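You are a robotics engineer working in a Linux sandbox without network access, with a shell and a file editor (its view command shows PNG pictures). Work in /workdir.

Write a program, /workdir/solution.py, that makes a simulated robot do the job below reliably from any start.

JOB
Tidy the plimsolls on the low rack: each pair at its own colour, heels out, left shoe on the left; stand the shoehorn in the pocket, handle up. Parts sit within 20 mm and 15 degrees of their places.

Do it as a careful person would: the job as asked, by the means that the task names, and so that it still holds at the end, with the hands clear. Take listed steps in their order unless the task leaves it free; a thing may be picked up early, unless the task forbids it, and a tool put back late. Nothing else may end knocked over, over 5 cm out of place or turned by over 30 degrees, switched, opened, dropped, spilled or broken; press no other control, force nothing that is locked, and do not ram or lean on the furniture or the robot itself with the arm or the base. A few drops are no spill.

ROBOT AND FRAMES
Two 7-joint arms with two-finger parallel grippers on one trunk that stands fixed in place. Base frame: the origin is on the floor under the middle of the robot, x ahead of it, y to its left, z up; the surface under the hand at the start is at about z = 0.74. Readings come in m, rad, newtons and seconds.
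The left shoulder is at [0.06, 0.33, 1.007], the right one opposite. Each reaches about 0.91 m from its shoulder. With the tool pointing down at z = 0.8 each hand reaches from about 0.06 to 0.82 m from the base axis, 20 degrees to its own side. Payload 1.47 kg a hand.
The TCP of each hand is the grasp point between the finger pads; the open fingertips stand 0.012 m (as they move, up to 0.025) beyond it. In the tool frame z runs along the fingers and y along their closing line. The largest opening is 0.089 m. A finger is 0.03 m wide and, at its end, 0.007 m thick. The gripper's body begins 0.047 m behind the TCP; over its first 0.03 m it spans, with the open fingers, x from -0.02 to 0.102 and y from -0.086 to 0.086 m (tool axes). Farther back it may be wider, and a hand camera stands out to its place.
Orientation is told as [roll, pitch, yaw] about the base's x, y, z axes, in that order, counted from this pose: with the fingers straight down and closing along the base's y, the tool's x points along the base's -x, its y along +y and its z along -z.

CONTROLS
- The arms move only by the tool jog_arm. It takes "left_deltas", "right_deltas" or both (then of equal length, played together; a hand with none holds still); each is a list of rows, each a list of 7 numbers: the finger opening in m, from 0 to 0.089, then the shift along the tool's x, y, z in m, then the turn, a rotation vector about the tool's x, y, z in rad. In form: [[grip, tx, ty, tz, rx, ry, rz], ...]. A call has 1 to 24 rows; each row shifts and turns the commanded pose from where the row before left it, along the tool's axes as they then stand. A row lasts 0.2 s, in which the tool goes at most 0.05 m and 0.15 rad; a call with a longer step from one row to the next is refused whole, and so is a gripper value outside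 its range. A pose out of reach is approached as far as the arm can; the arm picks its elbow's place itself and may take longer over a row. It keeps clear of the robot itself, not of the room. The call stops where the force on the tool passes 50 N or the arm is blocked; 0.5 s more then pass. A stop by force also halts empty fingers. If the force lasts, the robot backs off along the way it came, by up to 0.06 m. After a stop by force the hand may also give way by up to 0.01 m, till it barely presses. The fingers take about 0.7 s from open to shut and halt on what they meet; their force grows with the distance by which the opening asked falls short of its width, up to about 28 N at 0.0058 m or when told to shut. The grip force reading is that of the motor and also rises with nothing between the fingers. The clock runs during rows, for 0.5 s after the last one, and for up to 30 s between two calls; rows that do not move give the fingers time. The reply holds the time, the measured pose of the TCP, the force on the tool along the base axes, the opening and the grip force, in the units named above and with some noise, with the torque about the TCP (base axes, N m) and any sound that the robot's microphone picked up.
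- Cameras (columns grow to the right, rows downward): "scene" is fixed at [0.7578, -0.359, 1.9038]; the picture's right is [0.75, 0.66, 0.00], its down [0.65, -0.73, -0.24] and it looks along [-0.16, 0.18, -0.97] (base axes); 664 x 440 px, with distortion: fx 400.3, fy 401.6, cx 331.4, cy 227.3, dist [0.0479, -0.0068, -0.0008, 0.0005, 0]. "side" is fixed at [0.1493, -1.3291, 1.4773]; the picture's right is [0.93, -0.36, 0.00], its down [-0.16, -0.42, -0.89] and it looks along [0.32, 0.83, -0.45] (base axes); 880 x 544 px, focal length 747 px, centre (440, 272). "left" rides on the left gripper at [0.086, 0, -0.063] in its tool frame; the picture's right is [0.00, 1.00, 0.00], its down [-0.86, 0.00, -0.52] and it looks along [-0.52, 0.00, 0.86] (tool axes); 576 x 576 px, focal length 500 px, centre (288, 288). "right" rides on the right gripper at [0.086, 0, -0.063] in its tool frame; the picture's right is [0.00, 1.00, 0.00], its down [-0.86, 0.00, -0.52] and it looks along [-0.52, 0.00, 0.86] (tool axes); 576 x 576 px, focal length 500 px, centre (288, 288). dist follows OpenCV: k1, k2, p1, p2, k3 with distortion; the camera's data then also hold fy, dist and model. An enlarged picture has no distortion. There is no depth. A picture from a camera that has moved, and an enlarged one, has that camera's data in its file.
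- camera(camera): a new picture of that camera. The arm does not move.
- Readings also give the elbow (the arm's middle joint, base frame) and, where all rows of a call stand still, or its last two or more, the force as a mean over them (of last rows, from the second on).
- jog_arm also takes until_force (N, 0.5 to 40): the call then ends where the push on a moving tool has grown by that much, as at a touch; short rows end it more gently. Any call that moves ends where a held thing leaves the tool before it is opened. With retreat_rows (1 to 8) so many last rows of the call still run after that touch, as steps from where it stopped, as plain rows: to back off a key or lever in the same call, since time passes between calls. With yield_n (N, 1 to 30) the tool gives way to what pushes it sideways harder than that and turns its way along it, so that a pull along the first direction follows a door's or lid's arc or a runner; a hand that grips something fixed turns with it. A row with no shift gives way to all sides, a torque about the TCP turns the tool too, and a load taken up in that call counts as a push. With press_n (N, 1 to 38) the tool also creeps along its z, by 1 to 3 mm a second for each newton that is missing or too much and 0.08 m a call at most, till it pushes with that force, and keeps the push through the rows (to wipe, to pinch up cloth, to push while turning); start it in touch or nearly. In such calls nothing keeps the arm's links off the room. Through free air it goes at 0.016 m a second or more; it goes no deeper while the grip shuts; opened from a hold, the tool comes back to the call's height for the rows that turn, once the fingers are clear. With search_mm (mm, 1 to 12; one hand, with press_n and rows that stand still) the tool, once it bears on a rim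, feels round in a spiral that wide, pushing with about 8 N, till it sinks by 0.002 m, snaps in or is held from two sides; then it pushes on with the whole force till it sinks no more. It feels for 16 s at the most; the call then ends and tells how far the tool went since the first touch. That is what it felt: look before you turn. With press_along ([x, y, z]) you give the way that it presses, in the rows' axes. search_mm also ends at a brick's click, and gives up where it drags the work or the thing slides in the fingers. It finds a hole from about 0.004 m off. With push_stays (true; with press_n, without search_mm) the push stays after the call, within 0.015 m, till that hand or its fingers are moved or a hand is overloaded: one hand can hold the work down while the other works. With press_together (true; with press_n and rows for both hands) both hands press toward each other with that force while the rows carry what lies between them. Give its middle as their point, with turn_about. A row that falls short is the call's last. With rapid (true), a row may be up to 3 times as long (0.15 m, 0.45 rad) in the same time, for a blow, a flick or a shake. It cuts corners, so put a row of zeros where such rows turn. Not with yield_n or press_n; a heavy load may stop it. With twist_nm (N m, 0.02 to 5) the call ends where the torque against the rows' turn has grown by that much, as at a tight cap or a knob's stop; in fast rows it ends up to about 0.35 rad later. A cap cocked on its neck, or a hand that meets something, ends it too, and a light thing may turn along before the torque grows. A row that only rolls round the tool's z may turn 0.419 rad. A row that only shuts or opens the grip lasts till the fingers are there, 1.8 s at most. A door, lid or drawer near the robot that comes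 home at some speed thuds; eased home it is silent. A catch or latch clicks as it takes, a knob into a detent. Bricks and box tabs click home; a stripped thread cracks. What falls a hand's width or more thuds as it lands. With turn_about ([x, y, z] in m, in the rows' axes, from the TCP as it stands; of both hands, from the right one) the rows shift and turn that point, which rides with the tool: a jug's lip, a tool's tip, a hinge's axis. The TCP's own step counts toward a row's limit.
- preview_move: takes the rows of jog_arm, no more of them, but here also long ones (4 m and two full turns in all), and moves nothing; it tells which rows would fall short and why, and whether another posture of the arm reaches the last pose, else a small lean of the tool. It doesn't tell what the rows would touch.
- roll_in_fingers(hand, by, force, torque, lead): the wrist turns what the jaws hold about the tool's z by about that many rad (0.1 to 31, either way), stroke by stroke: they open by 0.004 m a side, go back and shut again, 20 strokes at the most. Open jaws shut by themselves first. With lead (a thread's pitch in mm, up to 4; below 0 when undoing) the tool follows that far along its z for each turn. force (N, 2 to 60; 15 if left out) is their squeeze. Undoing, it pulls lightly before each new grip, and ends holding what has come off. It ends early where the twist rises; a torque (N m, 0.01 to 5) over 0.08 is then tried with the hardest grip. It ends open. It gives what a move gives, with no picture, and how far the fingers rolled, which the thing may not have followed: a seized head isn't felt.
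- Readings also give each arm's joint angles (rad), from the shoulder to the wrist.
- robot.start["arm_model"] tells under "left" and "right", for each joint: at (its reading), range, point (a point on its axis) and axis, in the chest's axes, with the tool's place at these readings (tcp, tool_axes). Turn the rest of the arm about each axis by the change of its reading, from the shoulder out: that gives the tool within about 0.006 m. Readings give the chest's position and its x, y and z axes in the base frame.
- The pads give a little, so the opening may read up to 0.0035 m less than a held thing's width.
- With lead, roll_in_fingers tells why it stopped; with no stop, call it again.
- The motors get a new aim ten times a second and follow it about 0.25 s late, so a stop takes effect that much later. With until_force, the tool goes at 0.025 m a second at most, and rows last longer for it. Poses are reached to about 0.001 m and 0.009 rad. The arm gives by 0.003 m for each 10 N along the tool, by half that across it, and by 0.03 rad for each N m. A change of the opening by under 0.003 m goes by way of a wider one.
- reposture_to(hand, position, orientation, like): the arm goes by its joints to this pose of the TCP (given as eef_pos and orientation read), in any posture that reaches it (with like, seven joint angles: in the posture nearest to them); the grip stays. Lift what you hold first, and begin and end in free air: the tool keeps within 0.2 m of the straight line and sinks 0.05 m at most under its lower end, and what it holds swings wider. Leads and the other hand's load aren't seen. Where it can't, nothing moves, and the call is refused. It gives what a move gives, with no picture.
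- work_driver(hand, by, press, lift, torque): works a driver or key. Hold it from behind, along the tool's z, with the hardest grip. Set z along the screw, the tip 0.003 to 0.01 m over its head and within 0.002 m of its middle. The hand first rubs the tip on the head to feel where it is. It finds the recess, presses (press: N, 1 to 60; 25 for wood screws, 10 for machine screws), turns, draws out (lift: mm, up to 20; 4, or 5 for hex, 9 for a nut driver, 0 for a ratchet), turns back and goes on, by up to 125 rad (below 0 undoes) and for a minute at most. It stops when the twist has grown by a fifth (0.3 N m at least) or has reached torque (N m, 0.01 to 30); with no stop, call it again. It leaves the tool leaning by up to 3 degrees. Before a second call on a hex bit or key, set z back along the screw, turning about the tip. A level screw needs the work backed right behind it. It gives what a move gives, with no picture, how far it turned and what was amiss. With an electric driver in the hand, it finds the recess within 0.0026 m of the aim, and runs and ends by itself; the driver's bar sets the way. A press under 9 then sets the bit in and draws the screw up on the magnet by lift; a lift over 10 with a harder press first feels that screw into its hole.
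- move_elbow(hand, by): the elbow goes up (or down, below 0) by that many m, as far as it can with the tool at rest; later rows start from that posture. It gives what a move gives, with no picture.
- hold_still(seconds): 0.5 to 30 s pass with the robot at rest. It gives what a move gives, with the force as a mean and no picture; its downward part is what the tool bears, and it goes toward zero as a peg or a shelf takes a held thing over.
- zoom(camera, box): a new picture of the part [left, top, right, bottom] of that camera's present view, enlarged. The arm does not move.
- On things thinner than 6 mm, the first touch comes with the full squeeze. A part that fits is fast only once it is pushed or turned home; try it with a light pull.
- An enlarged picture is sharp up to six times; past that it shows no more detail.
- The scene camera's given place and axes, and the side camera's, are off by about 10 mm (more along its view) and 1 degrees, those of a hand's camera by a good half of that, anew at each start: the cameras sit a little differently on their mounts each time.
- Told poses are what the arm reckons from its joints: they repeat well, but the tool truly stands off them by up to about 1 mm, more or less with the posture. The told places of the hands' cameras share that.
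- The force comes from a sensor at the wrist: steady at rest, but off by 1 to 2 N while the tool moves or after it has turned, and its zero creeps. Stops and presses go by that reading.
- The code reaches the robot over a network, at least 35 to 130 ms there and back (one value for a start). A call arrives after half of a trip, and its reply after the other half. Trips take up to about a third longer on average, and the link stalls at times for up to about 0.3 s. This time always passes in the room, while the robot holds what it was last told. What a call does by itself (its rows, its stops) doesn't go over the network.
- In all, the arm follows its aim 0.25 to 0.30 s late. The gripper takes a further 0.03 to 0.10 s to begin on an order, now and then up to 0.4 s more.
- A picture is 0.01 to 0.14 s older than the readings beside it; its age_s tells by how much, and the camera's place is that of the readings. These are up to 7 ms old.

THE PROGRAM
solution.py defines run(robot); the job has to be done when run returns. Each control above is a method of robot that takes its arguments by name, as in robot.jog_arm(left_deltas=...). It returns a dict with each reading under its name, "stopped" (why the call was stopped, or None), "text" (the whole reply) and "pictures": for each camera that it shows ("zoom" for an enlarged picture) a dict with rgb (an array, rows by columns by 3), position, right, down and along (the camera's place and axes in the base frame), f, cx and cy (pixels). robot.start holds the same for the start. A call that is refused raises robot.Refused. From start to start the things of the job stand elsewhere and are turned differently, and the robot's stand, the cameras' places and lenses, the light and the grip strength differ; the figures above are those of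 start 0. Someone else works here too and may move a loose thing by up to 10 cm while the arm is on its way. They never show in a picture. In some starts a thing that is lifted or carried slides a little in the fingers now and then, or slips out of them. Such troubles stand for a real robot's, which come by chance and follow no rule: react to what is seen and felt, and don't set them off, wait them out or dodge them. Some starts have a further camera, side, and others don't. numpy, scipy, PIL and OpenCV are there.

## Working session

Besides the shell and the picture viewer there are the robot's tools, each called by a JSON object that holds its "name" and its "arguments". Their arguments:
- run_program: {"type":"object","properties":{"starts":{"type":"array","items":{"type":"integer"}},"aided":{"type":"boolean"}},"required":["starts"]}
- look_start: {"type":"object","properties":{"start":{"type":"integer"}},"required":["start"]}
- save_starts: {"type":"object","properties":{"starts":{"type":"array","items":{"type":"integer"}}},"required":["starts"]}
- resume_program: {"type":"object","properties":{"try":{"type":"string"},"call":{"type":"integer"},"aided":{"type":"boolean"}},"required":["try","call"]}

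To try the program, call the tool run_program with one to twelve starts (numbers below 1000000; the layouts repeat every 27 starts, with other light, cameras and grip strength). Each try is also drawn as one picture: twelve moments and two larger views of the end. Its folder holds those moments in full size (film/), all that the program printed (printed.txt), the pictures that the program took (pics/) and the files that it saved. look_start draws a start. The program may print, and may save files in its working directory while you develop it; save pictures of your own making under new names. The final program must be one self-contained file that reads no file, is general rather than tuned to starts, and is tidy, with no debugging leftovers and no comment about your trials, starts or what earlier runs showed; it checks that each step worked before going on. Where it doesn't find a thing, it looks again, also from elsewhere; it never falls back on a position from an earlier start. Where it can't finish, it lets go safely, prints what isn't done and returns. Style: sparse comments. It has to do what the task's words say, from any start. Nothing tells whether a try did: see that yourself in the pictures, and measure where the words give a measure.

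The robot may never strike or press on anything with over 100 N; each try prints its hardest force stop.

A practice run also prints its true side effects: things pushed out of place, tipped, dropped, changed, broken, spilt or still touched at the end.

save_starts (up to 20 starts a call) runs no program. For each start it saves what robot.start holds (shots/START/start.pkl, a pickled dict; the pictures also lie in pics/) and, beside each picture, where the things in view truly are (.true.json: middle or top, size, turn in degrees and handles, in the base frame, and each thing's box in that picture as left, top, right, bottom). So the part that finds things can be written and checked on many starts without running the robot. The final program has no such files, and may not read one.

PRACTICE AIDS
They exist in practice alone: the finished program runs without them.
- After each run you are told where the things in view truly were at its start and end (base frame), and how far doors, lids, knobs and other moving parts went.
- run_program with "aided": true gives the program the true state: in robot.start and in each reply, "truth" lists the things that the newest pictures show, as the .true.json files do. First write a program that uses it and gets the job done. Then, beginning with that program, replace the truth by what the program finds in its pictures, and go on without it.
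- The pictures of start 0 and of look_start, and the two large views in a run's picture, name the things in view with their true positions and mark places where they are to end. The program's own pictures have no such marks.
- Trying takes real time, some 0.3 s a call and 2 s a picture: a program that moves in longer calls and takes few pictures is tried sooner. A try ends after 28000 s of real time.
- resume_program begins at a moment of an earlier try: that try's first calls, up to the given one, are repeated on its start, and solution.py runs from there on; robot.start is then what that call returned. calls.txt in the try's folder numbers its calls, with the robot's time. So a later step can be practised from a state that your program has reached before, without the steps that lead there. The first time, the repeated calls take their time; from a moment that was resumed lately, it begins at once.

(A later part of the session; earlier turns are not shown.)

```bash
cd /workdir && cat dev/p0.py dev/p3.py; cat dev/dbg.py; cat dev/sub.py; cat dev/r10.py; ls runs | tail -20
```

```text
"""Sort the plimsolls on the low rack and stand the shoehorn in its pocket."""
import itertools
from collections import Counter, namedtuple
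from contextlib import suppress
from functools import cached_property

import cv2
import numpy as np
from scipy.ndimage import map_coordinates, minimum_filter1d
from scipy.optimize import least_squares
from scipy.spatial import KDTree
from scipy.spatial.transform import Rotation

TABLE = 0.74
UP = np.array([0.0, 0.0, 1.0])
RNG = np.random.default_rng(0)


class Stuck(Exception):
    """A step could not be done."""


# ---------------------------------------------------------------- geometry

def norm(v):
    return np.linalg.norm(v, axis=-1)


def unit(v):
    return v / (norm(v)[..., None] + 1e-12)


def wrap(degrees):
    return (degrees + 180) % 360 - 180


def heading(v):
    return np.degrees(np.arctan2(v[1], v[0]))


def frame(at=(0, 0, 0), yaw=0, pitch=0, roll=0):
    angles = np.radians([yaw, pitch, roll])
    (cy, cp, cr), (sy, sp, sr) = np.cos(angles), np.sin(angles)
    return np.array([[cy * cp, cy * sp * sr - sy * cr, cy * sp * cr + sy * sr, at[0]],
                     [sy * cp, sy * sp * sr + cy * cr, sy * sp * cr - cy * sr, at[1]],
                     [-sp, cp * sr, cp * cr, at[2]],
                     [0, 0, 0, 1]])


def apply(pose, points):
    return np.asarray(points) @ pose[:3, :3].T + pose[:3, 3]


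def local(pose, points):
    return (np.asarray(points) - pose[:3, 3]) @ pose[:3, :3]


def apart(a, b):
    """Distance in metres and angle in degrees between two poses."""
    cos = (np.sum(a[:3, :3] * b[:3, :3]) - 1) / 2
    return norm(a[:3, 3] - b[:3, 3]), np.degrees(np.arccos(np.clip(cos, -1, 1)))


def within(a, b, metres, degrees):
    distance, angle = apart(a, b)
    return distance < metres and angle < degrees


def tilt(axis):
    return np.degrees(np.arccos(np.clip(axis[2], -1, 1)))


def first(options):
    return next(filter(None, options), None)


def grid(*axes):
    return np.stack(np.meshgrid(*axes, indexing="ij"), -1).reshape(-1, len(axes))


# ---------------------------------------------------------------- the rack
# Its frame lies on the table under the middle of the bars, with x toward the board of cards.

BARS = 0.045
BOARD = 0.100
CARD_PITCH = 0.172
CARD_LETTER = np.array([0.0332, 0.109])  # size and height
POCKET = np.array([0.0, -0.5487, 0.075])
POCKET_FLOOR = 0.011
HOOP = np.array([0.527, 0.119])  # distance from the middle and height
SLOTS = {"L": 0.0395, "R": -0.0395}


def card_middle(index):
    return (2.5 - index) * CARD_PITCH


def rack_cloud():
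    along = np.arange(-0.535, 0.536, 0.005)
    arc = np.radians(np.arange(0, 181, 3))
    parts = [grid([0.100, 0.1075], along[3:-3], [0.06, 0.08, 0.1, 0.115, 0.132]),
             grid([-0.093, -0.068, -0.024, 0.021, 0.065], along, [0.045]),
             grid(np.arange(-0.093, 0.104, 0.005), [-0.535, -0.52, 0.52, 0.535], [0.025, 0.049]),
             grid(np.arange(-0.024, 0.025, 0.004), [-0.0115, 0.0115], [-0.04, -0.02, 0]) + POCKET]
    for end, (out, side) in itertools.product((-HOOP[0], HOOP[0]), ((0.0065, 0), (0, 0.0065), (0, -0.0065))):
        parts.append(np.stack([0.005 + (0.092 + out) * np.cos(arc), end + side + 0 * arc,
                               0.047 + (HOOP[1] - 0.047 + out) * np.sin(arc)], -1))
    return np.vstack(parts)


def rough_rack(view):
    """The row of shoes as seen from afar; x points away from the robot."""
    xs, ys = np.arange(0.1, 1.1, 0.01), np.arange(-1.1, 1.1, 0.01)
    found = []
    for yaw in range(-30, 31):
        pixels = view.pixels(apply(frame(yaw=yaw), grid(xs, ys, [TABLE + 0.07]))).reshape(len(xs), -1, 2)
        flat = {name: np.float32(sample(view.maps[name], pixels, 0)) / 255 for name in (*COLOURS, "red")}
        inner = {name: cv2.boxFilter(m, -1, (105, 19), normalize=False) for name, m in flat.items()}
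        outer = cv2.boxFilter(flat["red"], -1, (125, 29), normalize=False) - inner["red"]
        score = sum(np.minimum(inner[c] / 60, 1) for c in COLOURS) / 6 + outer / 1630 - inner["red"] / 1995
        i, j = np.unravel_index(score.argmax(), score.shape)
        found.append((score.max(), frame(yaw=yaw) @ frame([xs[i], ys[j], TABLE])))
    return max(found, key=lambda f: f[0])


def letter_level(view, letter):
    """The height of a letter on a card or on a shoe that stands on the rack, else 0."""
    at = view.on_plane(letter.at + np.outer([0.5, -0.5], letter.span[:, 0]), UP * (TABLE + CARD_LETTER[1]))
    size = norm(at[0] - at[1]) / CARD_LETTER[0]
    if abs(size - 1) < 0.15:
        return CARD_LETTER[1]
    return BARS + LABELS[letter.side][0, 2] if 0.45 < size < 0.62 else 0


def white_balance(views):
    """The channel gains that give the shoes' labels the tint of paper."""
    spots = grid(*[np.linspace(-0.35, 0.35, 15)] * 2)[None]
    labels = [sample(view.picture["rgb"], letter.at + spots @ letter.span.T)[0]
              for view in views for letter in view.letters if 0 < letter_level(view, letter) < CARD_LETTER[1]]
    shades = np.vstack([200 * PAPER, *labels])
    shades = shades[(shades.min(1) > 90) & (shades.max(1) < 248)]
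    gains = PAPER / np.median(unit(shades), 0)
    return gains / gains.min()


def landmarks(views):
    """Sightings of the letters, grouped by letter."""
    groups = {}
    for view in views:
        for letter in view.letters:
            level = letter_level(view, letter)
            if level:
                colour = letter.paper if level == CARD_LETTER[1] else letter.around
                groups.setdefault((level, colour, letter.side), []).append((view, letter))
    return groups


def calibrate(views):
    """The camera offset with which all views agree on where the letters are, or None."""
    groups = {key: seen for key, seen in landmarks(views).items() if len(seen) > 1}
    if sum(map(len, groups.values())) < 16:
        return None

    def scatter(x):
        for view in views:
            view.remount(x[:6])
        out = [x * [0.02, 0.02, 0.02, 0.015, 0.015, 0.015, 0.3]]
        for (level, _, _), seen in groups.items():
            spots = np.array([view.on_plane(letter.at, UP * (TABLE + level + x[6])) for view, letter in seen])
            out.append(np.ravel(spots - np.roll(spots, 1, 0)))
        return np.concatenate(out)

    x = least_squares(scatter, np.zeros(7), loss="soft_l1", f_scale=0.001, x_scale=0.01).x
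    x = least_squares(scatter, x, loss="cauchy", f_scale=0.0007, x_scale=0.01).x
    return x[:6] if np.percentile(abs(scatter(x)), 80) < 0.0015 else None


def read_cards(views, order=None):
    """The rack's pose and the colours of its cards from left to right, or None."""
    seen = [(view.on_plane(letter.at + np.outer([0, 0.5, -0.5], letter.span[:, 0]), UP * (TABLE + level)),
             colour, side)
            for (level, colour, side), group in landmarks(views).items() if level == CARD_LETTER[1]
            for view, letter in group]
    needed = 4 if order else len(COLOURS)
    if len({colour for _, colour, _ in seen}) < needed:
        return None
    leftward = unit(np.median([at[2] - at[1] for at, _, _ in seen], 0))
    order = order or sorted(COLOURS, key=lambda c: -np.median([at[0] @ leftward for at, k, _ in seen if k == c]))
    spots = np.array([at[0] for at, _, _ in seen])
    places = np.array([[BOARD, card_middle(order.index(colour)) + SLOTS[side], 0] for _, colour, side in seen])

    def errors(x):
        return (apply(frame([x[0], x[1], TABLE], x[2]), places) - spots)[:, :2].ravel()

    x = least_squares(errors, [*spots.mean(0)[:2], heading(leftward) - 90]).x
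    x = least_squares(errors, x, loss="soft_l1", f_scale=0.001).x
    fitting = [colour for (_, colour, _), error in zip(seen, norm(errors(x).reshape(-1, 2))) if error < 0.006]
    if len(set(fitting)) < needed or len(fitting) < 0.75 * len(seen):
        return None
    return frame([x[0], x[1], TABLE], x[2]), order


def find_pocket(view, rack, expected):
    """The middle of the pocket's dark rim, in the rack's frame, or None."""
    shifts = grid(np.arange(-0.012, 0.012, 0.0005), np.arange(-0.008, 0.008, 0.0005), [0])
    outward = np.sign(expected[1])

    def darkness(grow):
        rim = np.vstack([grid(np.linspace(-0.02, 0.02, 12), [outward * (0.0115 + grow)], [0]),
                         grid([-0.0235 - grow, 0.0235 + grow], outward * np.linspace(-0.002, 0.009, 6), [0])])
        pixels = view.pixels(apply(rack, expected + shifts[:, None] + rim))
        return 1 - sample(view.maps["red"], pixels).mean(1) / 255

    contrast = darkness(-0.0007) + darkness(-0.002) - darkness(0.0007) - darkness(0.002)
    return expected + shifts[contrast.argmax()] if contrast.max() > 1 else None


def purple_patches(view, site):
    """Middles of patches on the table that may be the shoehorn."""
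    xs, ys = np.arange(-0.35, 0.15, 0.004), np.arange(-0.8, 0.8, 0.004)
    flat = sample(view.maps["purple"], view.pixels(apply(site, grid(xs, ys, [0.008]))).reshape(len(xs), -1, 2), 0)
    _, _, boxes, middles = cv2.connectedComponentsWithStats(np.uint8(flat > 150))
    return [apply(site, [xs[int(row)], ys[int(column)], 0.008])
            for box, (column, row) in zip(boxes[1:], middles[1:]) if 50 < box[4] < 450]




# ================= practice-only tracing
import time as _time, traceback as _tb
np.set_printoptions(precision=3, suppress=True, linewidth=220)
_F = open("trace.txt", "w"); _T0 = _time.time(); _S = dict(t=0, n=0, truth=None); _EV = []
INJECT = 0; _RN = np.random.default_rng()
def _log(*a): print("%5.0f #%d" % (_S["t"], _S["n"]), *a, file=_F, flush=True)
def _ev(*a): _log("!!", *a); _EV.append("#%d " % _S["n"] + " ".join(map(str, a)))
def _p(P): return "None" if P is None else "%s y%.0f t%.0f" % (P[:3, 3].round(3), heading(P[:, 0]), tilt(P[:, 2]))
def _true(thing):
    c = [t for t in _S["truth"] or [] if t["name"] == ("shoehorn" if thing.name == "shoehorn" else thing.colour + " plimsoll")]
    if not c or thing.pose is None: return str([(t["centre"], t["yaw"], t["tilt"]) for t in c])
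    t = min(c, key=lambda t: norm(t["centre"] - thing.centre()))
    return "true %s y%s t%s d%s" % (t["centre"], t["yaw"], t["tilt"], ((thing.centre() - t["centre"]) * 1000).round())
class _R:
    def __init__(s, r): s.r = r; s.start = r.start; s.Refused = r.Refused
    def __getattr__(s, n):
        def f(**k):
            key = "left_deltas" if "left_deltas" in k else "right_deltas"
            if INJECT and n == "jog_arm" and k[key][0][0] == 0 and len(k[key]) > 2 and "until_force" not in k and _RN.random() < INJECT and not _S.get("busy"):
                _S["busy"] = 1; rows = k[key][:_RN.integers(1, len(k[key]) + 1)]; _ev("INJECT", len(rows), len(k[key])); _N["inject"] += 1
                f(**{key: rows}); f(**{key: [[.06] + [0] * 6] * 6}); r = f(**{key: [[.001] + [0] * 6]}); _S["busy"] = 0
                return r
            _S["n"] += 1
            try: r = getattr(s.r, n)(**k)
            except s.Refused as e: _ev("REFUSED", n, str(e)[:150]); raise
            _S["t"] = r.get("time", _S["t"])
            if n == "camera": _S["truth"] = r.get("truth"); return r
            x = {a: b for a, b in r.items() if "short" in a or "reach" in a}
            if n == "preview_move":
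                if any("fall short" in a for a in x): _ev("preview", str(list(x.values()))[:110]); _log(r["text"][:600])
                return r
            h = k.get("hand") or ("left" if "left_deltas" in k else "right")
            if x: _ev("short", str(list(x.values()))[:110])
            _log("   ", n[:4], h[0], len(k.get(h + "_deltas", [])), np.array(r[h + "_eef_pos"]), np.degrees(r[h + "_orientation"])[::-1].round(), "j", np.round(r[h + "_joint angles"], 1), "w", r[h + "_width"], "F", r[h + "_force"], (r["stopped"] or "")[:90])
            if r["stopped"] and "as was asked" not in r["stopped"]: _ev("STOP", r["stopped"][:90])
            return r
        return f
def _wrap(cls, name, after=None, before=None):
    f = getattr(cls, name)
    def g(self, *a, **k):
        if before: before(self, *a)
        r = f(self, *a, **k)
        if after: after(self, r, *a)
        return r
    setattr(cls, name, g)
_N = Counter()
def _mv(j, m):
    _N["moves"] += 1
    _log("MOVE", m.thing.name, m.arm.name, np.array(m.grasp.key), "cost %.0f" % m.cost, _p(np.linalg.inv(j.site) @ m.thing.pose), "->", _p(np.linalg.inv(j.site) @ m.goal), "real %.0f" % (_time.time() - _T0))
_wrap(Job, "perform", before=_mv)
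_wrap(Arm, "straighten", before=lambda a: _N.update(["straighten"]))
_wrap(Job, "survey", after=lambda j, r: _log("SURVEY", _p(j.rack), j.order, [(a.mount * 1000).round(1) for a in j.arms], "lost", [t.name for t in j.things if t.lost]))
_wrap(Job, "find", after=lambda j, r, t, *a: (_log if t is j.horn and r and t.flat else _ev)("find", t.name, r, "flat" if t.flat else "askew", _p(None if t.pose is None else np.linalg.inv(j.site) @ t.pose), _true(t)[-22:]))
_wrap(Matcher, "search", after=lambda m, r, n: _log("  search", m.thing.name, n, _p(r[0]), round(r[1], 2)))
_wrap(Matcher, "scores", after=lambda m, r, n: _S.update(sc="mid %.2f max %.2f@%d" % (r[len(r) // 2], r.max(), r.argmax())) or len(r) > 500 and _log("   scores", _S["sc"]))
_wrap(Job, "confirm", before=lambda *a: _S.update(sc="label"), after=lambda j, r, t, a: (_log if r else _ev)("  confirm", t.name, r, _true(t), _S["sc"]))
_wrap(Job, "pick_up", after=lambda j, r, m: r or _ev("pick failed", m.thing.name))
_wrap(Job, "set_down", after=lambda j, r, m: (_log if r and (m.thing is j.horn or not m.thing.lost and within(m.goal, m.thing.pose, .007, 5)) else _ev)("  set", m.thing.name, r, "lost" * int(m.thing.lost), _p(np.linalg.inv(m.goal) @ m.thing.pose), _true(m.thing)[-22:]))
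_wrap(Shoe, "slide", after=lambda s, r, *a: _ev("  slide NONE") if r is None else (_ev if norm(r / [.008, .01, 10]) > 1 else _log)("  slide", s.name, (r * [1000, 1000, 1]).round(1)))
_wrap(Job, "lower", after=lambda j, r, a, s: (_log if r else _ev)("  lower", r, round(1000 * (a.stance[2] - s[2]))))
def _rg(h, r, v, hand):
    P = h.pose; h.pose = hand @ h.grip; d = np.linalg.inv(_S["grip"]) @ h.grip
    (_log if r and within(d, np.eye(4), .001, .5) else _ev)("  regauge", r, _p(d), _true(h)); h.pose = P
_wrap(Horn, "regauge", before=lambda h, *a: _S.update(grip=h.grip), after=_rg)
_wrap(Job, "blade_in_pocket", after=lambda j, r, v: (_log if r else _ev)("  blade in", r))
_wrap(Job, "check_horn", after=lambda j, r: (_log if j.horn_stands else _ev)("  horn stands", j.horn_stands, _true(j.horn)))
_wrap(Job, "locate_pocket", after=lambda j, r: _log("  pocket", j.pocket * 1000))
_wrap(Job, "inspect", after=lambda j, r: (_log if r else _ev)("INSPECT", r))
_run = run
def run(robot):
    try: _run(_R(robot))
    except Exception: print(_tb.format_exc()[-900:]); _log(_tb.format_exc())
    print(dict(_N), "real %.0f" % (_time.time() - _T0), "events", len(_EV))
def sub(f,a,b):
    f='/workdir/dev/'+f+'.py'; s=open(f).read(); assert s.count(a)==1,(f,s.count(a),a); open(f,'w').write(s.replace(a,b))
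def span(f,a,z,b):
    f='/workdir/dev/'+f+'.py'; s=open(f).read(); assert s.count(a)==1,(f,s.count(a),a); i=s.index(a); j=s.index(z,i+1); open(f,'w').write(s[:i]+b+s[j:])
from env import *
runs=sorted(os.path.basename(r) for r in glob.glob('/workdir/runs/040_*'))
ims=[];names=[]
for run in runs:
    ns=[int(l.split()[0]) for l in open(f'/workdir/runs/{run}/calls.txt') if l.split()[3]=='camera'][-5:]
    ps=[pic(run,n) for n in ns]
    for p in sorted(ps[1:],key=lambda p:-p['position'][1])+ps[:1]:
        ims.append(p['rgb'][30:460]); names.append(run[9:])
mont(ims[:30],5,270,names=names[:30]); mont(ims[30:],5,270,out='/workdir/pics/b.png',names=names[30:])
033_start61015
039_start53003
039_start900011
039_start900047
039_start900051
039_start900059
039_start900091
040_start62017
040_start63017
040_start64018
040_start65019
040_start66020
040_start67021
040_start68022
040_start69022
040_start70023
040_start71024
040_start72024
040_start73025
041_start63017
```

```bash
cd /workdir && cp dev/solution_040.py solution.py && mkdir -p dev/bak41 && cp dev/p[0-6].py dev/bak41/ && cut -c1-190 runs/041_start63017/trace.txt | sed -n 1,260p
```

```text
  569 #2     jog_ r 10 [ 0.299 -0.499  1.06 ] [129.   0.  -0.] j [-1.3 -0.8  0.5  2.3  0.3  1.5 -0.1] w 0.0888 F [0.4, -0.1, -0.1] 
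  570 #3     repo r 0 [ 0.3  -0.5   1.06] [150.   0.   0.] j [-0.6 -0.6 -0.   2.3 -0.   1.4 -0.1] w 0.0888 F [0.0, -0.2, 0.1] 
  577 #5     jog_ l 24 [0.48  0.251 1.037] [59.  7. -0.] j [ 0.5 -0.1 -0.3  2.   0.1  1.3 -2. ] w 0.0888 F [0.4, 0.7, 0.8] 
  579 #6     jog_ l 6 [0.517 0.199 1.032] [19.  8.  0.] j [ 0.5  0.1 -0.3  1.7  0.1  1.4 -2.6] w 0.0888 F [-0.2, 0.0, 0.1] 
  581 #8     jog_ l 9 [0.527 0.548 1.028] [29.  8. -0.] j [-0.5  0.3  0.1  1.5 -0.   1.5 -3.1] w 0.0888 F [-0.2, 0.5, 0.1] 
  584 #10     jog_ l 9 [0.567 0.428 1.032] [89. 30.  0.] j [-0.5  0.3  0.1  1.5  0.4  1.5 -2.1] w 0.0888 F [0.5, 0.8, 0.9] 
  587 #12     jog_ l 12 [0.567 0.215 1.035] [179.  20.   0.] j [-0.3 -0.1  0.5  2.1 -0.   0.8  0.2] w 0.0888 F [0.9, 1.2, 1.4] 
  590 #14     jog_ l 9 [0.574 0.569 1.037] [179.  20.  -0.] j [-0.5  0.1  0.1  1.9  0.2  0.9 -0.6] w 0.0888 F [1.1, 0.5, 1.4] 
  594 #16     jog_ l 12 [0.566 0.377 1.034] [-91.  25.   0.] j [-0.3  0.1  0.4  1.8 -0.5  1.3  1.8] w 0.0888 F [1.1, 0.9, 1.6] 
  597 #18     jog_ l 8 [0.299 0.499 1.061] [-49.  -0.  -0.] j [-0.6 -0.6 -0.   2.3  0.   1.5  1.7] w 0.0888 F [0.5, 0.5, 0.2] 
  602 #19     jog_ r 24 [ 0.514 -0.027  1.032] [-21.   8.   0.] j [ 0.3  0.3  0.3  1.4  0.   1.5 -2.2] w 0.0888 F [0.3, 0.3, -0.1] 
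  604 #21     jog_ r 5 [ 0.514 -0.205  1.029] [-31.   8.   0.] j [ 0.1  0.1  0.1  1.8  0.1  1.4 -2.4] w 0.0888 F [0.3, 0.3, 0.1] 
  607 #23     jog_ r 9 [ 0.557 -0.173  1.033] [-91.  30.  -0.] j [ 0.   0.1  0.1  1.9  0.6  1.2 -1.7] w 0.0888 F [0.1, -0.5, -0.1] 
  610 #25     jog_ r 12 [ 0.562 -0.043  1.036] [179.  20.   0.] j [ 0.3  0.1  0.3  1.8 -0.3  1.   0.8] w 0.0888 F [-0.3, -0.6, -0.2] 
  612 #27     jog_ r 6 [ 0.558 -0.23   1.035] [179.  20.  -0.] j [ 0.1 -0.2  0.1  2.1 -0.1  0.8  0.3] w 0.0888 F [0.2, -0.1, -0.2] 
  615 #29     jog_ r 12 [ 0.558 -0.12   1.035] [89. 25.  0.] j [ 0.3  0.4  0.3  1.3 -0.5  1.7  2.2] w 0.0888 F [0.3, 0.1, -0.1] 
  618 #31     jog_ r 6 [ 0.414 -0.283  0.993] [89. 15. -0.] j [ 0.1 -0.4  0.2  2.3 -0.2  1.2  1.9] w 0.0888 F [0.4, 0.0, 0.1] 
  621 #33     jog_ r 12 [ 0.434 -0.263  0.995] [179.  15.   0.] j [ 0.4 -0.5 -0.2  2.5 -0.2  0.9  0.4] w 0.0888 F [0.2, -0.5, 0.4] 
  625 #35     jog_ r 12 [ 0.415 -0.243  0.994] [-91.  15.  -0.] j [ 0.9 -0.5 -0.7  2.4 -0.1  1.1 -1.2] w 0.0888 F [0.3, -0.2, -0.1] 
  625 #36   search shoehorn [ 0.414 -0.263  0.748] [ 0.437 -0.279  0.745] y-92 t11 0.88
  625 #36 find shoehorn True flat [-0.151 -0.436  0.007] y-91 t2 []
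  625 #36 SURVEY [0.595 0.154 0.74 ] y179 t0 ['yellow', 'blue', 'pink', 'green', 'orange', 'white'] [array([ 4.6,  0.1, -2.7, -6.2,  8.3,  3.7]), array([-5. ,  3.4,  9.7,  5.7, -0.3, -2.9])]
  629 #37     jog_ r 12 [ 0.559 -0.233  1.034] [179.  28.  -0.] j [ 0.5 -0.2 -0.2  2.3 -0.3  0.6  0.4] w 0.0888 F [0.1, -0.4, 0.0] 
  631 #39     jog_ r 7 [0.564 0.027 1.032] [179.  28.   0.] j [ 0.7  0.2  0.1  1.7 -0.4  0.9  1. ] w 0.0888 F [-0.2, 0.1, -0.1] 
  635 #41     jog_ r 14 [ 0.298 -0.501  1.058] [101.  -0.   0.] j [ 0.2 -0.8 -0.5  2.3 -0.4  1.5  1.2] w 0.0888 F [0.6, -0.3, 0.0] 
  639 #42     jog_ l 18 [0.569 0.283 1.032] [179.  28.  -1.] j [ 0.  -0.2  0.1  2.3 -0.   0.6  0.1] w 0.0888 F [1.4, 1.3, 1.7] 
  642 #44     jog_ l 7 [0.572 0.54  1.032] [179.  28.   0.] j [-0.1 -0.  -0.3  2.1  0.3  0.7 -0.7] w 0.0888 F [1.4, 1.0, 1.1] 
  642 #45 INSPECT True
  646 #46     jog_ l 14 [0.577 0.705 0.979] [ 89.  18. -10.] j [-0.6  0.7 -0.3  1.   0.5  1.6 -2.4] w 0.0888 F [0.8, 0.8, 1.1] 
  646 #47   pocket [   0.  -548.7   75. ]
  649 #48     jog_ l 10 [0.3   0.501 1.06 ] [95.  0.  0.] j [-0.4 -0.6 -0.2  2.3 -0.1  1.4 -2. ] w 0.0888 F [0.9, 1.1, 0.8] 
  651 #49     jog_ r 7 [ 0.437 -0.297  1.015] [89. 15.  0.] j [ 0.3 -0.3 -0.1  2.2 -0.3  1.3  1.9] w 0.0888 F [0.1, -0.1, -0.3] 
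  654 #51     jog_ r 12 [ 0.455 -0.279  1.015] [179.  15.   0.] j [ 0.6 -0.5 -0.4  2.4 -0.3  1.   0.4] w 0.0888 F [0.3, 0.4, 0.0] 
  657 #53     jog_ r 12 [ 0.438 -0.261  1.014] [-91.  15.   0.] j [ 1.1 -0.6 -0.9  2.3 -0.2  1.2 -1.2] w 0.0888 F [0.4, -0.1, -0.5] 
  657 #54   search shoehorn [ 0.437 -0.279  0.8  ] [ 0.437 -0.279  0.744] y-92 t12 0.87
  657 #54 find shoehorn True flat [-0.151 -0.436  0.007] y-91 t2 []
  657 #54 MOVE shoehorn right [ 0.032  0.     0.    22.   ] cost 314 [-0.151 -0.436  0.007] y-91 t2 -> [-0.204 -0.25   0.007] y90 t2 real 823
  662 #55     jog_ r 8 [ 0.299 -0.5    1.061] [-127.    0.    0.] j [ 0.5 -0.9 -0.7  2.3 -0.5  1.7 -0.9] w 0.0888 F [0.3, 0.1, -0.6] 
  664 #56     repo r 0 [ 0.3  -0.5   1.06] [-162.   -0.   -0.] j [-0.6 -0.6 -0.   2.3 -0.   1.4 -0.9] w 0.0888 F [0.0, -0.1, -0.4] 
  668 #58     jog_ r 13 [ 0.404 -0.309  0.945] [-92.  -2.  22.] j [-0.  -0.7  0.1  2.8  0.   0.6 -1.5] w 0.0283 F [0.5, 0.0, -0.3] 
  668 #59   confirm shoehorn True [] mid 0.91 max 0.92@85
  669 #60     jog_ r 4 [ 0.404 -0.309  0.829] [-92.  -2.  22.] j [-0.2 -0.3  0.3  3.  -0.1  0.1 -1.4] w 0.0283 F [0.4, -0.1, -0.3] 
  674 #61     jog_ r 17 [ 0.427 -0.31   0.771] [-92.  -2.  22.] j [-2.  -0.1  2.   2.9 -0.2 -0.2 -1.2] w 0.0283 F [-0.7, 0.3, 1.8] stopped in row 17 (right hand): the force on the tool chang
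  674 #62     jog_ r 1 [ 0.426 -0.311  0.772] [-92.  -2.  22.] j [-2.  -0.1  2.   2.9 -0.2 -0.2 -1.3] w 0.0283 F [0.0, 0.1, 0.0] 
  674 #63   confirm shoehorn True [] mid 0.91 max 0.91@84
  676 #64     jog_ r 1 [ 0.426 -0.311  0.772] [-92.  -2.  22.] j [-1.9 -0.1  2.   2.9 -0.2 -0.2 -1.3] w 0.0185 F [0.9, -0.1, 1.2] 
  678 #65     jog_ r 5 [ 0.396 -0.31   0.775] [-92.  -2.  22.] j [-1.6 -0.3  1.5  2.9 -1.1 -0.3 -0.5] w 0.0185 F [-0.2, 0.1, 0.2] 
  680 #66     jog_ r 3 [ 0.374 -0.31   0.831] [-92.  -2.  22.] j [-1.4 -0.6  1.1  2.8 -1.9 -0.6  0.3] w 0.0185 F [0.1, -0.4, 0.3] 
  684 #67 !! short ['row 16 (row 16: joint 6, 7 at its end (1 is at the shoulder); short by 0.004 m and 0.035 rad)']
  684 #67     jog_ r 24 [ 0.386 -0.162  0.943] [161.  -2.  15.] j [-1.7 -1.2  1.4  1.8 -2.3 -1.7  3.1] w 0.0185 F [0.5, -0.1, 0.3] 
  689 #68 !! short ['row 21 (row 21: joint 6, 7 at its end (1 is at the shoulder); short by 0.007 m and 0.0 rad)']
  689 #68     jog_ r 21 [ 0.299 -0.499  1.055] [94.  0.  0.] j [-2.5 -0.9  1.   2.  -2.4 -1.7  3.1] w 0.0185 F [0.0, 0.4, -0.2] 
  689 #69 !! REFUSED reposture_to it found no way there; nothing moved
  690 #70 !! short ['row 1']
  690 #70     move r 0 [ 0.299 -0.499  1.054] [94.  0.  0.] j [-2.5 -0.9  1.   2.  -2.4 -1.7  3.1] w 0.0185 F [0.4, 0.1, 0.0] 
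  691 #71 !! short ['row 5 (row 5: joint 6, 7 at its end (1 is at the shoulder); short by 0.033 m and 0.0 rad)']
  691 #71     jog_ r 21 [ 0.393 -0.478  0.875] [94.  0.  1.] j [-2.6 -1.4  1.3  2.1 -1.9 -1.7  3.1] w 0.0185 F [-0.3, -0.1, 0.1] 
  697 #72     jog_ r 24 [ 0.403 -0.323  0.945] [-106.   -2.   21.] j [-1.4 -0.7  1.1  2.4 -2.4 -0.9  1.1] w 0.0185 F [-0.2, -0.3, 0.0] 
  698 #73     jog_ r 3 [ 0.403 -0.309  0.944] [-92.  -2.  22.] j [-1.3 -0.6  1.   2.4 -2.4 -0.9  0.8] w 0.0185 F [0.1, -0.1, -0.4] 
  700 #74     jog_ r 5 [ 0.426 -0.31   0.839] [-92.  -2.  22.] j [-1.6 -0.4  1.4  2.5 -2.3 -0.5  0.7] w 0.0185 F [0.2, 0.4, -0.5] 
  704 #75     jog_ r 14 [ 0.426 -0.31   0.772] [-92.  -2.  22.] j [-2.5 -0.2  2.4  2.6 -2.  -0.1  0.3] w 0.0185 F [-0.4, 0.3, 2.0] stopped in row 14 (right hand): the force on the tool chang
  704 #75   lower True -1
  704 #76     jog_ r 1 [ 0.427 -0.309  0.772] [-92.  -2.  22.] j [-2.5 -0.2  2.4  2.6 -2.  -0.1  0.3] w 0.0288 F [-0.3, 0.1, -0.1] 
  706 #77     jog_ r 3 [ 0.403 -0.309  0.828] [-92.  -2.  22.] j [-2.3  0.4  2.2  2.9 -1.3  0.3 -0.5] w 0.0288 F [-0.1, -0.7, -0.1] 
  709 #78     jog_ r 13 [ 0.301 -0.5    1.06 ] [-134.    0.    0.] j [-2.6  1.   2.4  2.3 -0.6  1.7 -0.8] w 0.0288 F [0.0, -0.1, -0.1] 
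  713 #79     repo r 0 [ 0.3  -0.5   1.06] [-171.    0.    0.] j [-0.6 -0.6 -0.   2.3 -0.   1.4 -0.8] w 0.0288 F [-0.1, -0.2, -0.1] 
  716 #80     jog_ r 11 [ 0.44  -0.258  1.014] [-91.  15.  -0.] j [-0.  -0.3  0.   2.3  0.3  1.2 -1.6] w 0.0888 F [0.1, -0.1, -0.1] 
  719 #82     jog_ r 12 [ 0.457 -0.278  1.015] [179.  15.  -0.] j [-0.4 -0.5  0.4  2.4  0.2  0.9 -0. ] w 0.0888 F [0.0, -0.1, 0.1] 
  722 #84     jog_ r 12 [ 0.438 -0.297  1.016] [89. 15. -0.] j [-0.9 -0.6  1.   2.2  0.2  1.3  1.5] w 0.0888 F [0.1, 0.5, -0.1] 
  722 #85   search shoehorn [ 0.438 -0.278  0.8  ] [ 0.438 -0.278  0.746] y-92 t157 0.87
  722 #85 find shoehorn True flat [-0.15  -0.435  0.007] y-91 t2 []
  722 #85 MOVE shoehorn left [  0.032   0.    -25.     22.   ] cost 375 [-0.15  -0.435  0.007] y-91 t2 -> [-0.204  0.1    0.007] y90 t2 real 920
  727 #86     jog_ r 8 [ 0.3  -0.5   1.06] [39.  0.  0.] j [-1.2 -0.7  0.4  2.3  0.2  1.5  1.6] w 0.0888 F [0.2, 0.6, -0.2] 
  728 #87     repo r 0 [ 0.3   -0.499  1.06 ] [54. -0.  0.] j [-0.6 -0.6  0.   2.3  0.   1.4  1.6] w 0.0888 F [-0.4, 0.3, 0.1] 
  734 #89     jog_ l 24 [ 0.403 -0.308  0.947] [-102.  -25.   24.] j [-1.2 -0.9  2.   1.5  1.2  0.7  1.9] w 0.0288 F [0.6, 0.3, 0.0] 
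  734 #90   confirm shoehorn True [] mid 0.78 max 0.79@85
  737 #91     jog_ l 4 [ 0.403 -0.308  0.832] [-102.  -25.   24.] j [-1.3 -1.1  2.2  1.6  1.4  0.5  1.8] w 0.0288 F [0.4, 0.4, -0.1] 
  741 #92     jog_ l 17 [ 0.426 -0.309  0.774] [-103.  -25.   25.] j [-1.4 -1.2  2.2  1.5  1.5  0.5  1.7] w 0.0288 F [0.0, 0.2, 0.7] stopped in row 17 (left hand): the force on the tool chan
  742 #93     jog_ l 1 [ 0.425 -0.308  0.775] [-103.  -25.   25.] j [-1.4 -1.2  2.2  1.5  1.5  0.5  1.7] w 0.0288 F [-0.4, 0.0, 0.2] 
  742 #94   confirm shoehorn True [] mid 0.70 max 0.70@84
  743 #95     jog_ l 1 [ 0.425 -0.308  0.776] [-103.  -25.   25.] j [-1.4 -1.2  2.2  1.5  1.5  0.5  1.7] w 0.0168 F [0.3, 0.1, 0.2] 
  745 #96     jog_ l 5 [ 0.395 -0.307  0.779] [-103.  -25.   25.] j [-1.3 -1.1  2.2  1.5  1.5  0.5  1.7] w 0.0137 F [-0.3, 0.3, -0.3] 
  746 #97     jog_ l 3 [ 0.385 -0.309  0.809] [-103.  -25.   25.] j [-1.3 -1.1  2.2  1.6  1.4  0.5  1.7] w 0.0 F [-0.2, -0.7, 1.8] stopped in row 3 (left hand): the held thing left the tool;
  746 #97 !! STOP stopped in row 3 (left hand): the held thing left the tool; the commanded pose is now the 
  747 #98     jog_ l 1 [ 0.385 -0.307  0.804] [-103.  -25.   25.] j [-1.3 -1.1  2.2  1.6  1.4  0.5  1.7] w 0.0288 F [0.2, 0.3, 0.0] 
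  748 #99     jog_ l 1 [ 0.385 -0.307  0.834] [-103.  -25.   25.] j [-1.2 -1.1  2.1  1.6  1.4  0.5  1.8] w 0.0288 F [-0.4, 0.2, 0.2] 
  753 #100     jog_ l 23 [0.3   0.5   1.058] [-25.   0.  -0.] j [-0.9 -0.6  0.2  2.3  0.1  1.4  2. ] w 0.0288 F [-0.5, -0.2, 0.2] 
  754 #101     repo l 0 [0.3   0.499 1.06 ] [-31.   0.   0.] j [-0.6 -0.6  0.   2.3  0.   1.4  2. ] w 0.0288 F [-0.1, 0.1, 0.3] 
  756 #102     jog_ r 6 [ 0.398 -0.3    1.015] [89. 15.  0.] j [-0.4 -0.5  0.5  2.3 -0.   1.3  1.7] w 0.0888 F [0.4, 0.2, -0.3] 
  760 #104     jog_ r 12 [ 0.418 -0.279  1.014] [179.  15.   0.] j [ 0.1 -0.6  0.1  2.5 -0.   1.   0.2] w 0.0888 F [-0.1, -0.2, 0.0] 
  764 #106     jog_ r 12 [ 0.399 -0.26   1.015] [-91.  15.   0.] j [ 0.6 -0.5 -0.4  2.4  0.   1.2 -1.4] w 0.0888 F [0.6, -0.2, -0.1] 
  764 #107   search shoehorn [ 0.399 -0.28   0.8  ] [ 0.409 -0.278  0.745] y-93 t157 0.84
  764 #107 find shoehorn True flat [-0.179 -0.435  0.007] y-92 t2 []
  764 #107 MOVE shoehorn right [0.032 0.    0.    0.   ] cost 249 [-0.179 -0.435  0.007] y-92 t2 -> [-0.204 -0.05   0.007] y90 t2 real 971
  768 #109     jog_ r 4 [ 0.407 -0.309  0.944] [-93.  -2.   0.] j [ 0.5 -0.4 -0.4  2.5 -0.2  1.1 -1.3] w 0.0357 F [-0.2, 0.3, 0.2] 
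  768 #110   confirm shoehorn True [] mid 0.90 max 0.96@85
  769 #111     jog_ r 4 [ 0.407 -0.309  0.827] [-93.  -2.  -0.] j [ 0.5 -0.2 -0.4  2.7 -0.2  0.6 -1.3] w 0.0357 F [0.5, 0.2, 0.5] 
  773 #112     jog_ r 17 [ 0.408 -0.308  0.765] [-93.  -2.   0.] j [ 0.5  0.1 -0.4  2.7 -0.   0.4 -1.4] w 0.0357 F [-0.2, -0.1, 1.3] stopped in row 17 (right hand): the force on the tool cha
  774 #113     jog_ r 1 [ 0.407 -0.308  0.766] [-93.  -2.   0.] j [ 0.5  0.1 -0.4  2.7 -0.   0.4 -1.4] w 0.0357 F [-0.1, 0.0, -0.1] 
  774 #114   confirm shoehorn True [] mid 0.88 max 0.89@85
  776 #115     jog_ r 1 [ 0.407 -0.308  0.766] [-93.  -2.   0.] j [ 0.5  0.1 -0.4  2.7 -0.   0.4 -1.4] w 0.0199 F [0.2, 0.0, 0.0] 
  777 #116     jog_ r 3 [ 0.406 -0.308  0.826] [-93.  -2.   0.] j [ 0.5 -0.2 -0.4  2.7 -0.2  0.6 -1.3] w 0.0199 F [0.1, 0.0, -0.2] 
  782 #117     jog_ r 24 [0.414 0.118 0.924] [97. -2. -0.] j [ 0.7  0.4  0.2  1.7 -0.1  1.   2.4] w 0.0199 F [-0.1, 0.0, -0.1] 
  784 #118     jog_ r 3 [0.391 0.14  0.831] [89. -2. -0.] j [ 0.8  0.5  0.2  1.8 -0.1  0.8  2.6] w 0.0199 F [-0.6, 0.1, -0.2] 
  785 #119     jog_ r 1 [0.391 0.139 0.831] [89. -2. -0.] j [ 0.8  0.5  0.2  1.8 -0.1  0.8  2.6] w 0.0199 F [-0.1, -0.2, -0.3] 
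  788 #120     jog_ r 14 [0.392 0.14  0.766] [89. -2.  0.] j [ 0.8  0.6  0.2  1.8 -0.1  0.7  2.6] w 0.0199 F [-0.3, 0.0, 0.2] stopped in row 14 (right hand): the force on the tool changed by
  788 #120   lower True -1
  789 #121     jog_ r 1 [0.392 0.139 0.766] [89. -2.  0.] j [ 0.8  0.6  0.2  1.8 -0.1  0.7  2.6] w 0.0359 F [-0.1, -0.3, 0.3] 
  791 #122     jog_ r 3 [0.392 0.14  0.826] [89. -2.  0.] j [ 0.8  0.5  0.2  1.8 -0.1  0.8  2.6] w 0.0363 F [-0.5, -0.2, 0.0] 
  795 #123     jog_ r 20 [ 0.297 -0.5    1.061] [25.  0. -0.] j [ 0.1 -0.8 -0.5  2.3 -0.3  1.5  2.5] w 0.0363 F [-0.1, 0.5, -0.2] 
  798 #124     jog_ l 10 [0.392 0.129 1.015] [-91.  15.   0.] j [-0.2 -0.3  0.8  2.1 -0.   1.4  2.1] w 0.0888 F [0.2, 0.7, 1.0] 
  801 #126     jog_ l 12 [0.411 0.109 1.015] [179.  15.  -1.] j [ 0.1 -0.4  0.4  2.3  0.   1.   0.5] w 0.0888 F [0.7, 0.6, 1.8] 
  804 #128     jog_ l 12 [0.391 0.09  1.014] [89. 16.  0.] j [ 0.5 -0.3 -0.   2.3  0.3  1.1 -1.2] w 0.0888 F [0.2, 0.0, 0.9] 
  804 #129   search shoehorn [0.391 0.109 0.8  ] [0.39  0.108 0.747] y90 t7 0.85
  804 #129 find shoehorn True flat [-0.204 -0.05   0.007] y91 t2 []
  804 #129 MOVE shoehorn left [ 0.058  0.    48.     0.   ] cost 124 [-0.204 -0.05   0.007] y91 t2 -> [-0.     0.548  0.103] y90 t90 real 1026
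  807 #131     jog_ l 5 [0.391 0.166 0.945] [89. 46. -1.] j [ 0.6 -0.4 -0.5  2.6  0.8  0.9 -2. ] w 0.0399 F [0.4, 0.6, 0.5] 
  807 #132   confirm shoehorn True [] mid 0.91 max 0.91@84
  809 #133     jog_ l 4 [0.39  0.165 0.831] [90. 46.  0.] j [ 0.7 -0.  -0.6  2.6  1.2  0.9 -2.4] w 0.0399 F [-0.1, 0.5, 0.5] 
  813 #134     jog_ l 17 [0.391 0.164 0.767] [89. 46. -0.] j [ 0.6  0.2 -0.5  2.6  1.4  0.9 -2.7] w 0.0399 F [0.4, -0.2, 0.4] stopped in row 17 (left hand): the force on the tool changed by 
  814 #135     jog_ l 1 [0.391 0.164 0.768] [89. 46. -0.] j [ 0.6  0.2 -0.5  2.6  1.4  0.9 -2.7] w 0.0399 F [-0.1, 0.1, 0.0] 
  814 #136   confirm shoehorn True [] mid 0.96 max 0.96@84
  815 #137     jog_ l 1 [0.391 0.164 0.768] [89. 46. -0.] j [ 0.6  0.2 -0.5  2.6  1.4  0.9 -2.7] w 0.0204 F [-0.2, 0.1, -0.2] 
  816 #138     jog_ l 3 [0.391 0.165 0.829] [89. 46. -0.] j [ 0.6 -0.  -0.6  2.6  1.2  0.9 -2.4] w 0.0204 F [0.1, 0.3, 0.0] 
  821 #139     jog_ l 21 [0.431 0.683 0.944] [ 89. -42.   0.] j [-0.1 -0.  -0.5  2.3 -1.1  0.7 -1.4] w 0.0204 F [0.0, -0.5, 0.6] 
  824 #140     jog_ l 10 [0.604 0.678 1.035] [ 89. -42.   0.] j [-0.   0.4 -0.5  1.6 -0.6  1.  -1.7] w 0.0204 F [-0.3, -0.3, -0.3] 
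  824 #141   regauge True [-0.  0.  0.] y0 t0 []
  825 #142     jog_ l 1 [0.605 0.683 1.026] [ 89. -42.   0.] j [-0.   0.4 -0.5  1.6 -0.6  0.9 -1.7] w 0.0204 F [-0.2, -0.3, 0.3] 
  831 #143     jog_ l 20 [0.605 0.682 0.925] [ 89. -42.  -0.] j [-0.   0.5 -0.5  1.7 -0.7  0.7 -1.5] w 0.0204 F [0.0, 0.5, -0.5] 
  831 #144   blade in True
  835 #145     jog_ l 15 [0.605 0.683 0.897] [ 89. -42.  -0.] j [-0.   0.6 -0.5  1.7 -0.7  0.7 -1.5] w 0.0204 F [-0.1, -0.5, 0.9] stopped in row 15 (left hand): the force on the tool changed
  838 #146     jog_ l 8 [0.605 0.683 0.896] [ 89. -42.  -0.] j [-0.   0.6 -0.5  1.7 -0.7  0.7 -1.5] w 0.0252 F [0.1, -0.7, 0.5] 
  841 #147     jog_ l 10 [0.605 0.683 0.896] [ 89. -42.  -0.] j [-0.   0.6 -0.5  1.7 -0.7  0.7 -1.5] w 0.0601 F [0.2, -0.6, 0.5] 
  842 #148     jog_ l 3 [0.605 0.644 0.942] [ 89. -42.  -0.] j [ 0.1  0.4 -0.5  1.8 -0.7  0.8 -1.5] w 0.0601 F [0.1, -0.7, 0.7] 
  844 #149     jog_ l 8 [0.604 0.647 1.021] [89. -5. -0.] j [-0.3  0.5 -0.3  1.2  0.1  1.4 -2.1] w 0.0888 F [0.1, -0.4, 0.4] 
  847 #151     jog_ l 9 [0.555 0.675 1.022] [29. -5.  0.] j [-1.2  0.5  0.7  1.4 -0.3  1.3 -3.1] w 0.0888 F [0.0, -0.9, 0.0] 
  847 #152    scores mid 0.10 max 0.80@227
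  847 #152    scores mid 0.05 max 0.53@276
  847 #152   horn stands True []
  850 #153     jog_ l 11 [0.605 0.644 0.941] [ 89. -42.  -0.] j [-0.7  0.4  0.4  1.7 -1.1  1.  -1.3] w 0.0601 F [0.2, -0.5, 0.1] 
  853 #154     jog_ l 12 [0.605 0.683 0.896] [ 89. -41.  -0.] j [-0.7  0.6  0.4  1.7 -1.1  1.  -1.3] w 0.0601 F [0.2, 0.2, 0.4] 
  854 #155     jog_ l 1 [0.605 0.683 0.896] [ 89. -41.  -0.] j [-0.7  0.6  0.4  1.7 -1.1  1.  -1.3] w 0.0172 F [0.2, 0.3, 0.2] 
  855 #156     jog_ l 5 [0.611 0.684 0.898] [ 98. -42.  -1.] j [-0.7  0.6  0.4  1.6 -1.1  1.1 -1.2] w 0.0 F [-0.2, -0.4, 0.1] stopped in row 4 (left hand): the held thing left the tool; the 
  855 #156 !! STOP stopped in row 4 (left hand): the held thing left the tool; the commanded pose is now the 
  858 #157     jog_ l 8 [0.61  0.685 0.897] [ 98. -42.  -0.] j [-0.7  0.6  0.4  1.6 -1.1  1.1 -1.2] w 0.004 F [0.2, 0.2, -0.2] 
  861 #158     jog_ l 10 [0.61  0.685 0.897] [ 98. -42.  -0.] j [-0.7  0.6  0.4  1.6 -1.1  1.1 -1.2] w 0.0601 F [0.0, 0.4, 0.1] 
  862 #159     jog_ l 4 [0.604 0.643 0.942] [ 89. -42.  -1.] j [-0.7  0.4  0.4  1.7 -1.1  1.  -1.3] w 0.0601 F [0.2, 0.2, -0.1] 
  864 #160     jog_ l 8 [0.603 0.647 1.022] [89. -5.  0.] j [-0.8  0.6  0.5  1.2 -0.4  1.4 -1.9] w 0.0888 F [-0.1, 0.3, 0.1] 
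  867 #162     jog_ l 9 [0.556 0.676 1.022] [29. -5.  0.] j [-1.2  0.5  0.8  1.4 -0.4  1.3 -3. ] w 0.0888 F [-0.5, -0.2, -0.9] 
  867 #163    scores mid 0.10 max 0.88@796
  867 #163    scores mid 0.08 max 0.52@233
  867 #163   horn stands True []
  870 #164     jog_ l 11 [0.604 0.643 0.941] [ 89. -42.  -0.] j [-0.7  0.5  0.5  1.7 -1.1  1.1 -1.3] w 0.0601 F [-0.1, 0.1, 0.3] 
  873 #165     jog_ l 13 [0.608 0.683 0.896] [ 89. -42.  -0.] j [-0.8  0.6  0.4  1.7 -1.2  1.  -1.3] w 0.0601 F [0.1, -0.5, 0.4] 
  874 #166     jog_ l 1 [0.608 0.683 0.896] [ 89. -42.  -0.] j [-0.8  0.6  0.4  1.7 -1.2  1.  -1.3] w 0.0 F [-0.3, -0.3, -0.3] 
  876 #167     jog_ l 2 [0.612 0.683 0.897] [ 90. -42.  -0.] j [-0.7  0.6  0.4  1.6 -1.2  1.  -1.3] w 0.0 F [-0.1, 0.2, 0.0] 
  878 #168     jog_ l 8 [0.612 0.683 0.897] [ 90. -42.  -0.] j [-0.7  0.6  0.4  1.6 -1.2  1.  -1.3] w 0.004 F [-0.1, 0.0, 0.0] 
  881 #169     jog_ l 10 [0.612 0.683 0.897] [ 90. -42.  -0.] j [-0.7  0.6  0.4  1.6 -1.2  1.  -1.3] w 0.0601 F [0.0, -0.1, -0.1] 
  882 #170     jog_ l 4 [0.604 0.644 0.942] [ 89. -42.  -0.] j [-0.7  0.4  0.5  1.7 -1.1  1.1 -1.3] w 0.0601 F [0.0, -0.1, -0.2] 
  885 #171     jog_ l 8 [0.604 0.646 1.021] [89. -5. -0.] j [-0.9  0.6  0.7  1.2 -0.4  1.4 -1.9] w 0.0888 F [0.0, -0.4, -0.7] 
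  887 #173     jog_ l 9 [0.556 0.676 1.022] [29. -5.  0.] j [-1.2  0.5  0.9  1.4 -0.4  1.3 -3. ] w 0.0888 F [0.1, -0.5, -0.7] 
  887 #174    scores mid 0.10 max 0.88@796
  887 #174    scores mid 0.07 max 0.52@233
  887 #174   horn stands True []
  890 #175     jog_ l 11 [0.604 0.644 0.942] [ 89. -42.  -0.] j [-0.8  0.5  0.5  1.7 -1.1  1.1 -1.3] w 0.0601 F [0.3, -0.6, 0.3] 
  893 #176     jog_ l 13 [0.611 0.683 0.897] [ 89. -41.  -0.] j [-0.8  0.6  0.5  1.7 -1.2  1.  -1.3] w 0.0601 F [-0.4, -0.3, 0.0] 
  895 #177     jog_ l 1 [0.612 0.683 0.897] [ 89. -42.   0.] j [-0.8  0.6  0.5  1.7 -1.2  1.  -1.3] w 0.0 F [0.1, 0.0, 0.0] 
  896 #178     jog_ l 2 [0.615 0.684 0.897] [ 89. -42.   0.] j [-0.8  0.6  0.5  1.6 -1.2  1.  -1.3] w 0.0 F [-0.2, -0.3, -0.2] 
  898 #179     jog_ l 8 [0.615 0.684 0.897] [ 90. -41.  -0.] j [-0.8  0.6  0.5  1.6 -1.2  1.  -1.3] w 0.004 F [-0.3, -0.2, 0.1] 
  901 #180     jog_ l 10 [0.615 0.684 0.897] [ 90. -41.  -0.] j [-0.8  0.6  0.5  1.6 -1.2  1.  -1.3] w 0.0596 F [-0.4, -0.1, -0.2] 
  903 #181     jog_ l 4 [0.605 0.643 0.941] [ 89. -42.  -0.] j [-0.8  0.5  0.6  1.7 -1.1  1.1 -1.3] w 0.0596 F [-0.1, 0.1, -0.2] 
  905 #182     jog_ l 8 [0.603 0.646 1.022] [89. -5.  0.] j [-0.9  0.6  0.7  1.2 -0.5  1.5 -1.9] w 0.0884 F [-0.1, 0.0, -0.2] 
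  907 #184     jog_ l 9 [0.556 0.676 1.022] [29. -5. -0.] j [-1.3  0.5  1.   1.4 -0.5  1.3 -3. ] w 0.0884 F [-0.7, -0.5, -0.7] 
  907 #185    scores mid 0.10 max 0.88@796
  907 #185    scores mid 0.08 max 0.52@233
  907 #185   horn stands True []
  910 #186     jog_ l 10 [0.301 0.499 1.059] [96.  0.  0.] j [-1.6 -0.8  0.6  2.3  0.4  1.6 -2.6] w 0.0596 F [0.3, 0.1, -0.6] 
  912 #187     repo l 0 [0.3  0.5  1.06] [89.  0. -0.] j [-0.6 -0.6 -0.   2.3 -0.   1.4 -2.2] w 0.0596 F [-0.2, 0.1, 0.1] 
  915 #188     jog_ l 10 [0.604 0.642 0.94 ] [ 89. -42.   0.] j [-0.5  0.4  0.2  1.7 -1.   1.  -1.4] w 0.0596 F [-0.3, 0.1, -0.3] 
  918 #189     jog_ l 13 [0.615 0.684 0.897] [ 89. -42.  -0.] j [-0.5  0.5  0.2  1.7 -1.   0.9 -1.3] w 0.0596 F [0.4, 0.0, 0.4] 
  919 #190     jog_ l 1 [0.615 0.684 0.898] [ 89. -42.  -0.] j [-0.5  0.5  0.2  1.7 -1.   0.9 -1.3] w 0.0 F [0.0, 0.0, 0.3] 
  920 #191     jog_ l 2 [0.619 0.683 0.897] [ 90. -41.  -1.] j [-0.5  0.6  0.2  1.6 -1.   0.9 -1.3] w 0.0 F [0.3, -0.5, 0.3] 
  923 #192     jog_ l 8 [0.618 0.684 0.897] [ 90. -41.  -0.] j [-0.5  0.6  0.2  1.6 -1.   0.9 -1.3] w 0.004 F [0.1, 0.2, 0.1] 
  926 #193     jog_ l 10 [0.618 0.684 0.897] [ 90. -41.  -0.] j [-0.5  0.6  0.2  1.6 -1.   0.9 -1.3] w 0.0601 F [0.0, 0.1, 0.2] 
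  927 #194     jog_ l 4 [0.604 0.642 0.941] [ 89. -42.  -0.] j [-0.5  0.4  0.2  1.7 -1.   1.  -1.3] w 0.0601 F [0.1, -0.2, -0.3] 
  929 #195     jog_ l 8 [0.604 0.647 1.022] [89. -5. -0.] j [-0.7  0.5  0.3  1.2 -0.2  1.4 -2. ] w 0.0888 F [0.1, 0.2, -0.5] 
  932 #197     jog_ l 9 [0.556 0.675 1.021] [29. -5.  0.] j [-1.2  0.5  0.7  1.4 -0.3  1.3 -3.1] w 0.0888 F [-0.3, -0.3, -0.5] 
  932 #198    scores mid 0.10 max 0.88@796
  932 #198    scores mid 0.07 max 0.53@233
  932 #198   horn stands True []
  937 #199     jog_ l 20 [0.572 0.542 1.034] [179.  28.   0.] j [-1.  -0.1  0.5  2.1  0.4  0.7 -0.7] w 0.0888 F [0.9, 0.8, 0.2] 
  939 #201     jog_ l 7 [0.569 0.283 1.034] [179.  28.  -0.] j [-0.8 -0.3  0.9  2.3  0.4  0.7 -0.2] w 0.0888 F [0.9, 0.4, 0.2] 
  941 #203     jog_ l 7 [0.564 0.026 1.034] [179.  28.  -0.] j [-1.2 -0.5  1.7  1.9  0.3  0.8  0.4] w 0.0888 F [0.8, 1.0, 0.5] 
  945 #205     jog_ l 13 [0.301 0.5   1.058] [-108.   -0.    0.] j [-1.  -0.7  0.3  2.3  0.2  1.5  0.4] w 0.0888 F [0.4, 0.0, 0.1] 
  947 #206     repo l 0 [0.3   0.499 1.06 ] [-119.    0.    0.] j [-0.6 -0.6  0.   2.3  0.   1.4  0.4] w 0.0888 F [0.2, 0.1, 0.3] 
  951 #207     jog_ r 20 [ 0.561 -0.234  1.034] [178.  28.   0.] j [ 0.9 -0.3 -0.6  2.2 -0.4  0.7  0.6] w 0.0888 F [-0.2, -0.5, -0.4] 
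  951 #208 INSPECT True
  954 #209     jog_ r 10 [ 0.3  -0.5   1.06] [129.  -0.  -0.] j [ 0.4 -0.9 -0.6  2.3 -0.5  1.6  0.8] w 0.0888 F [0.0, -0.3, 0.0] 
```

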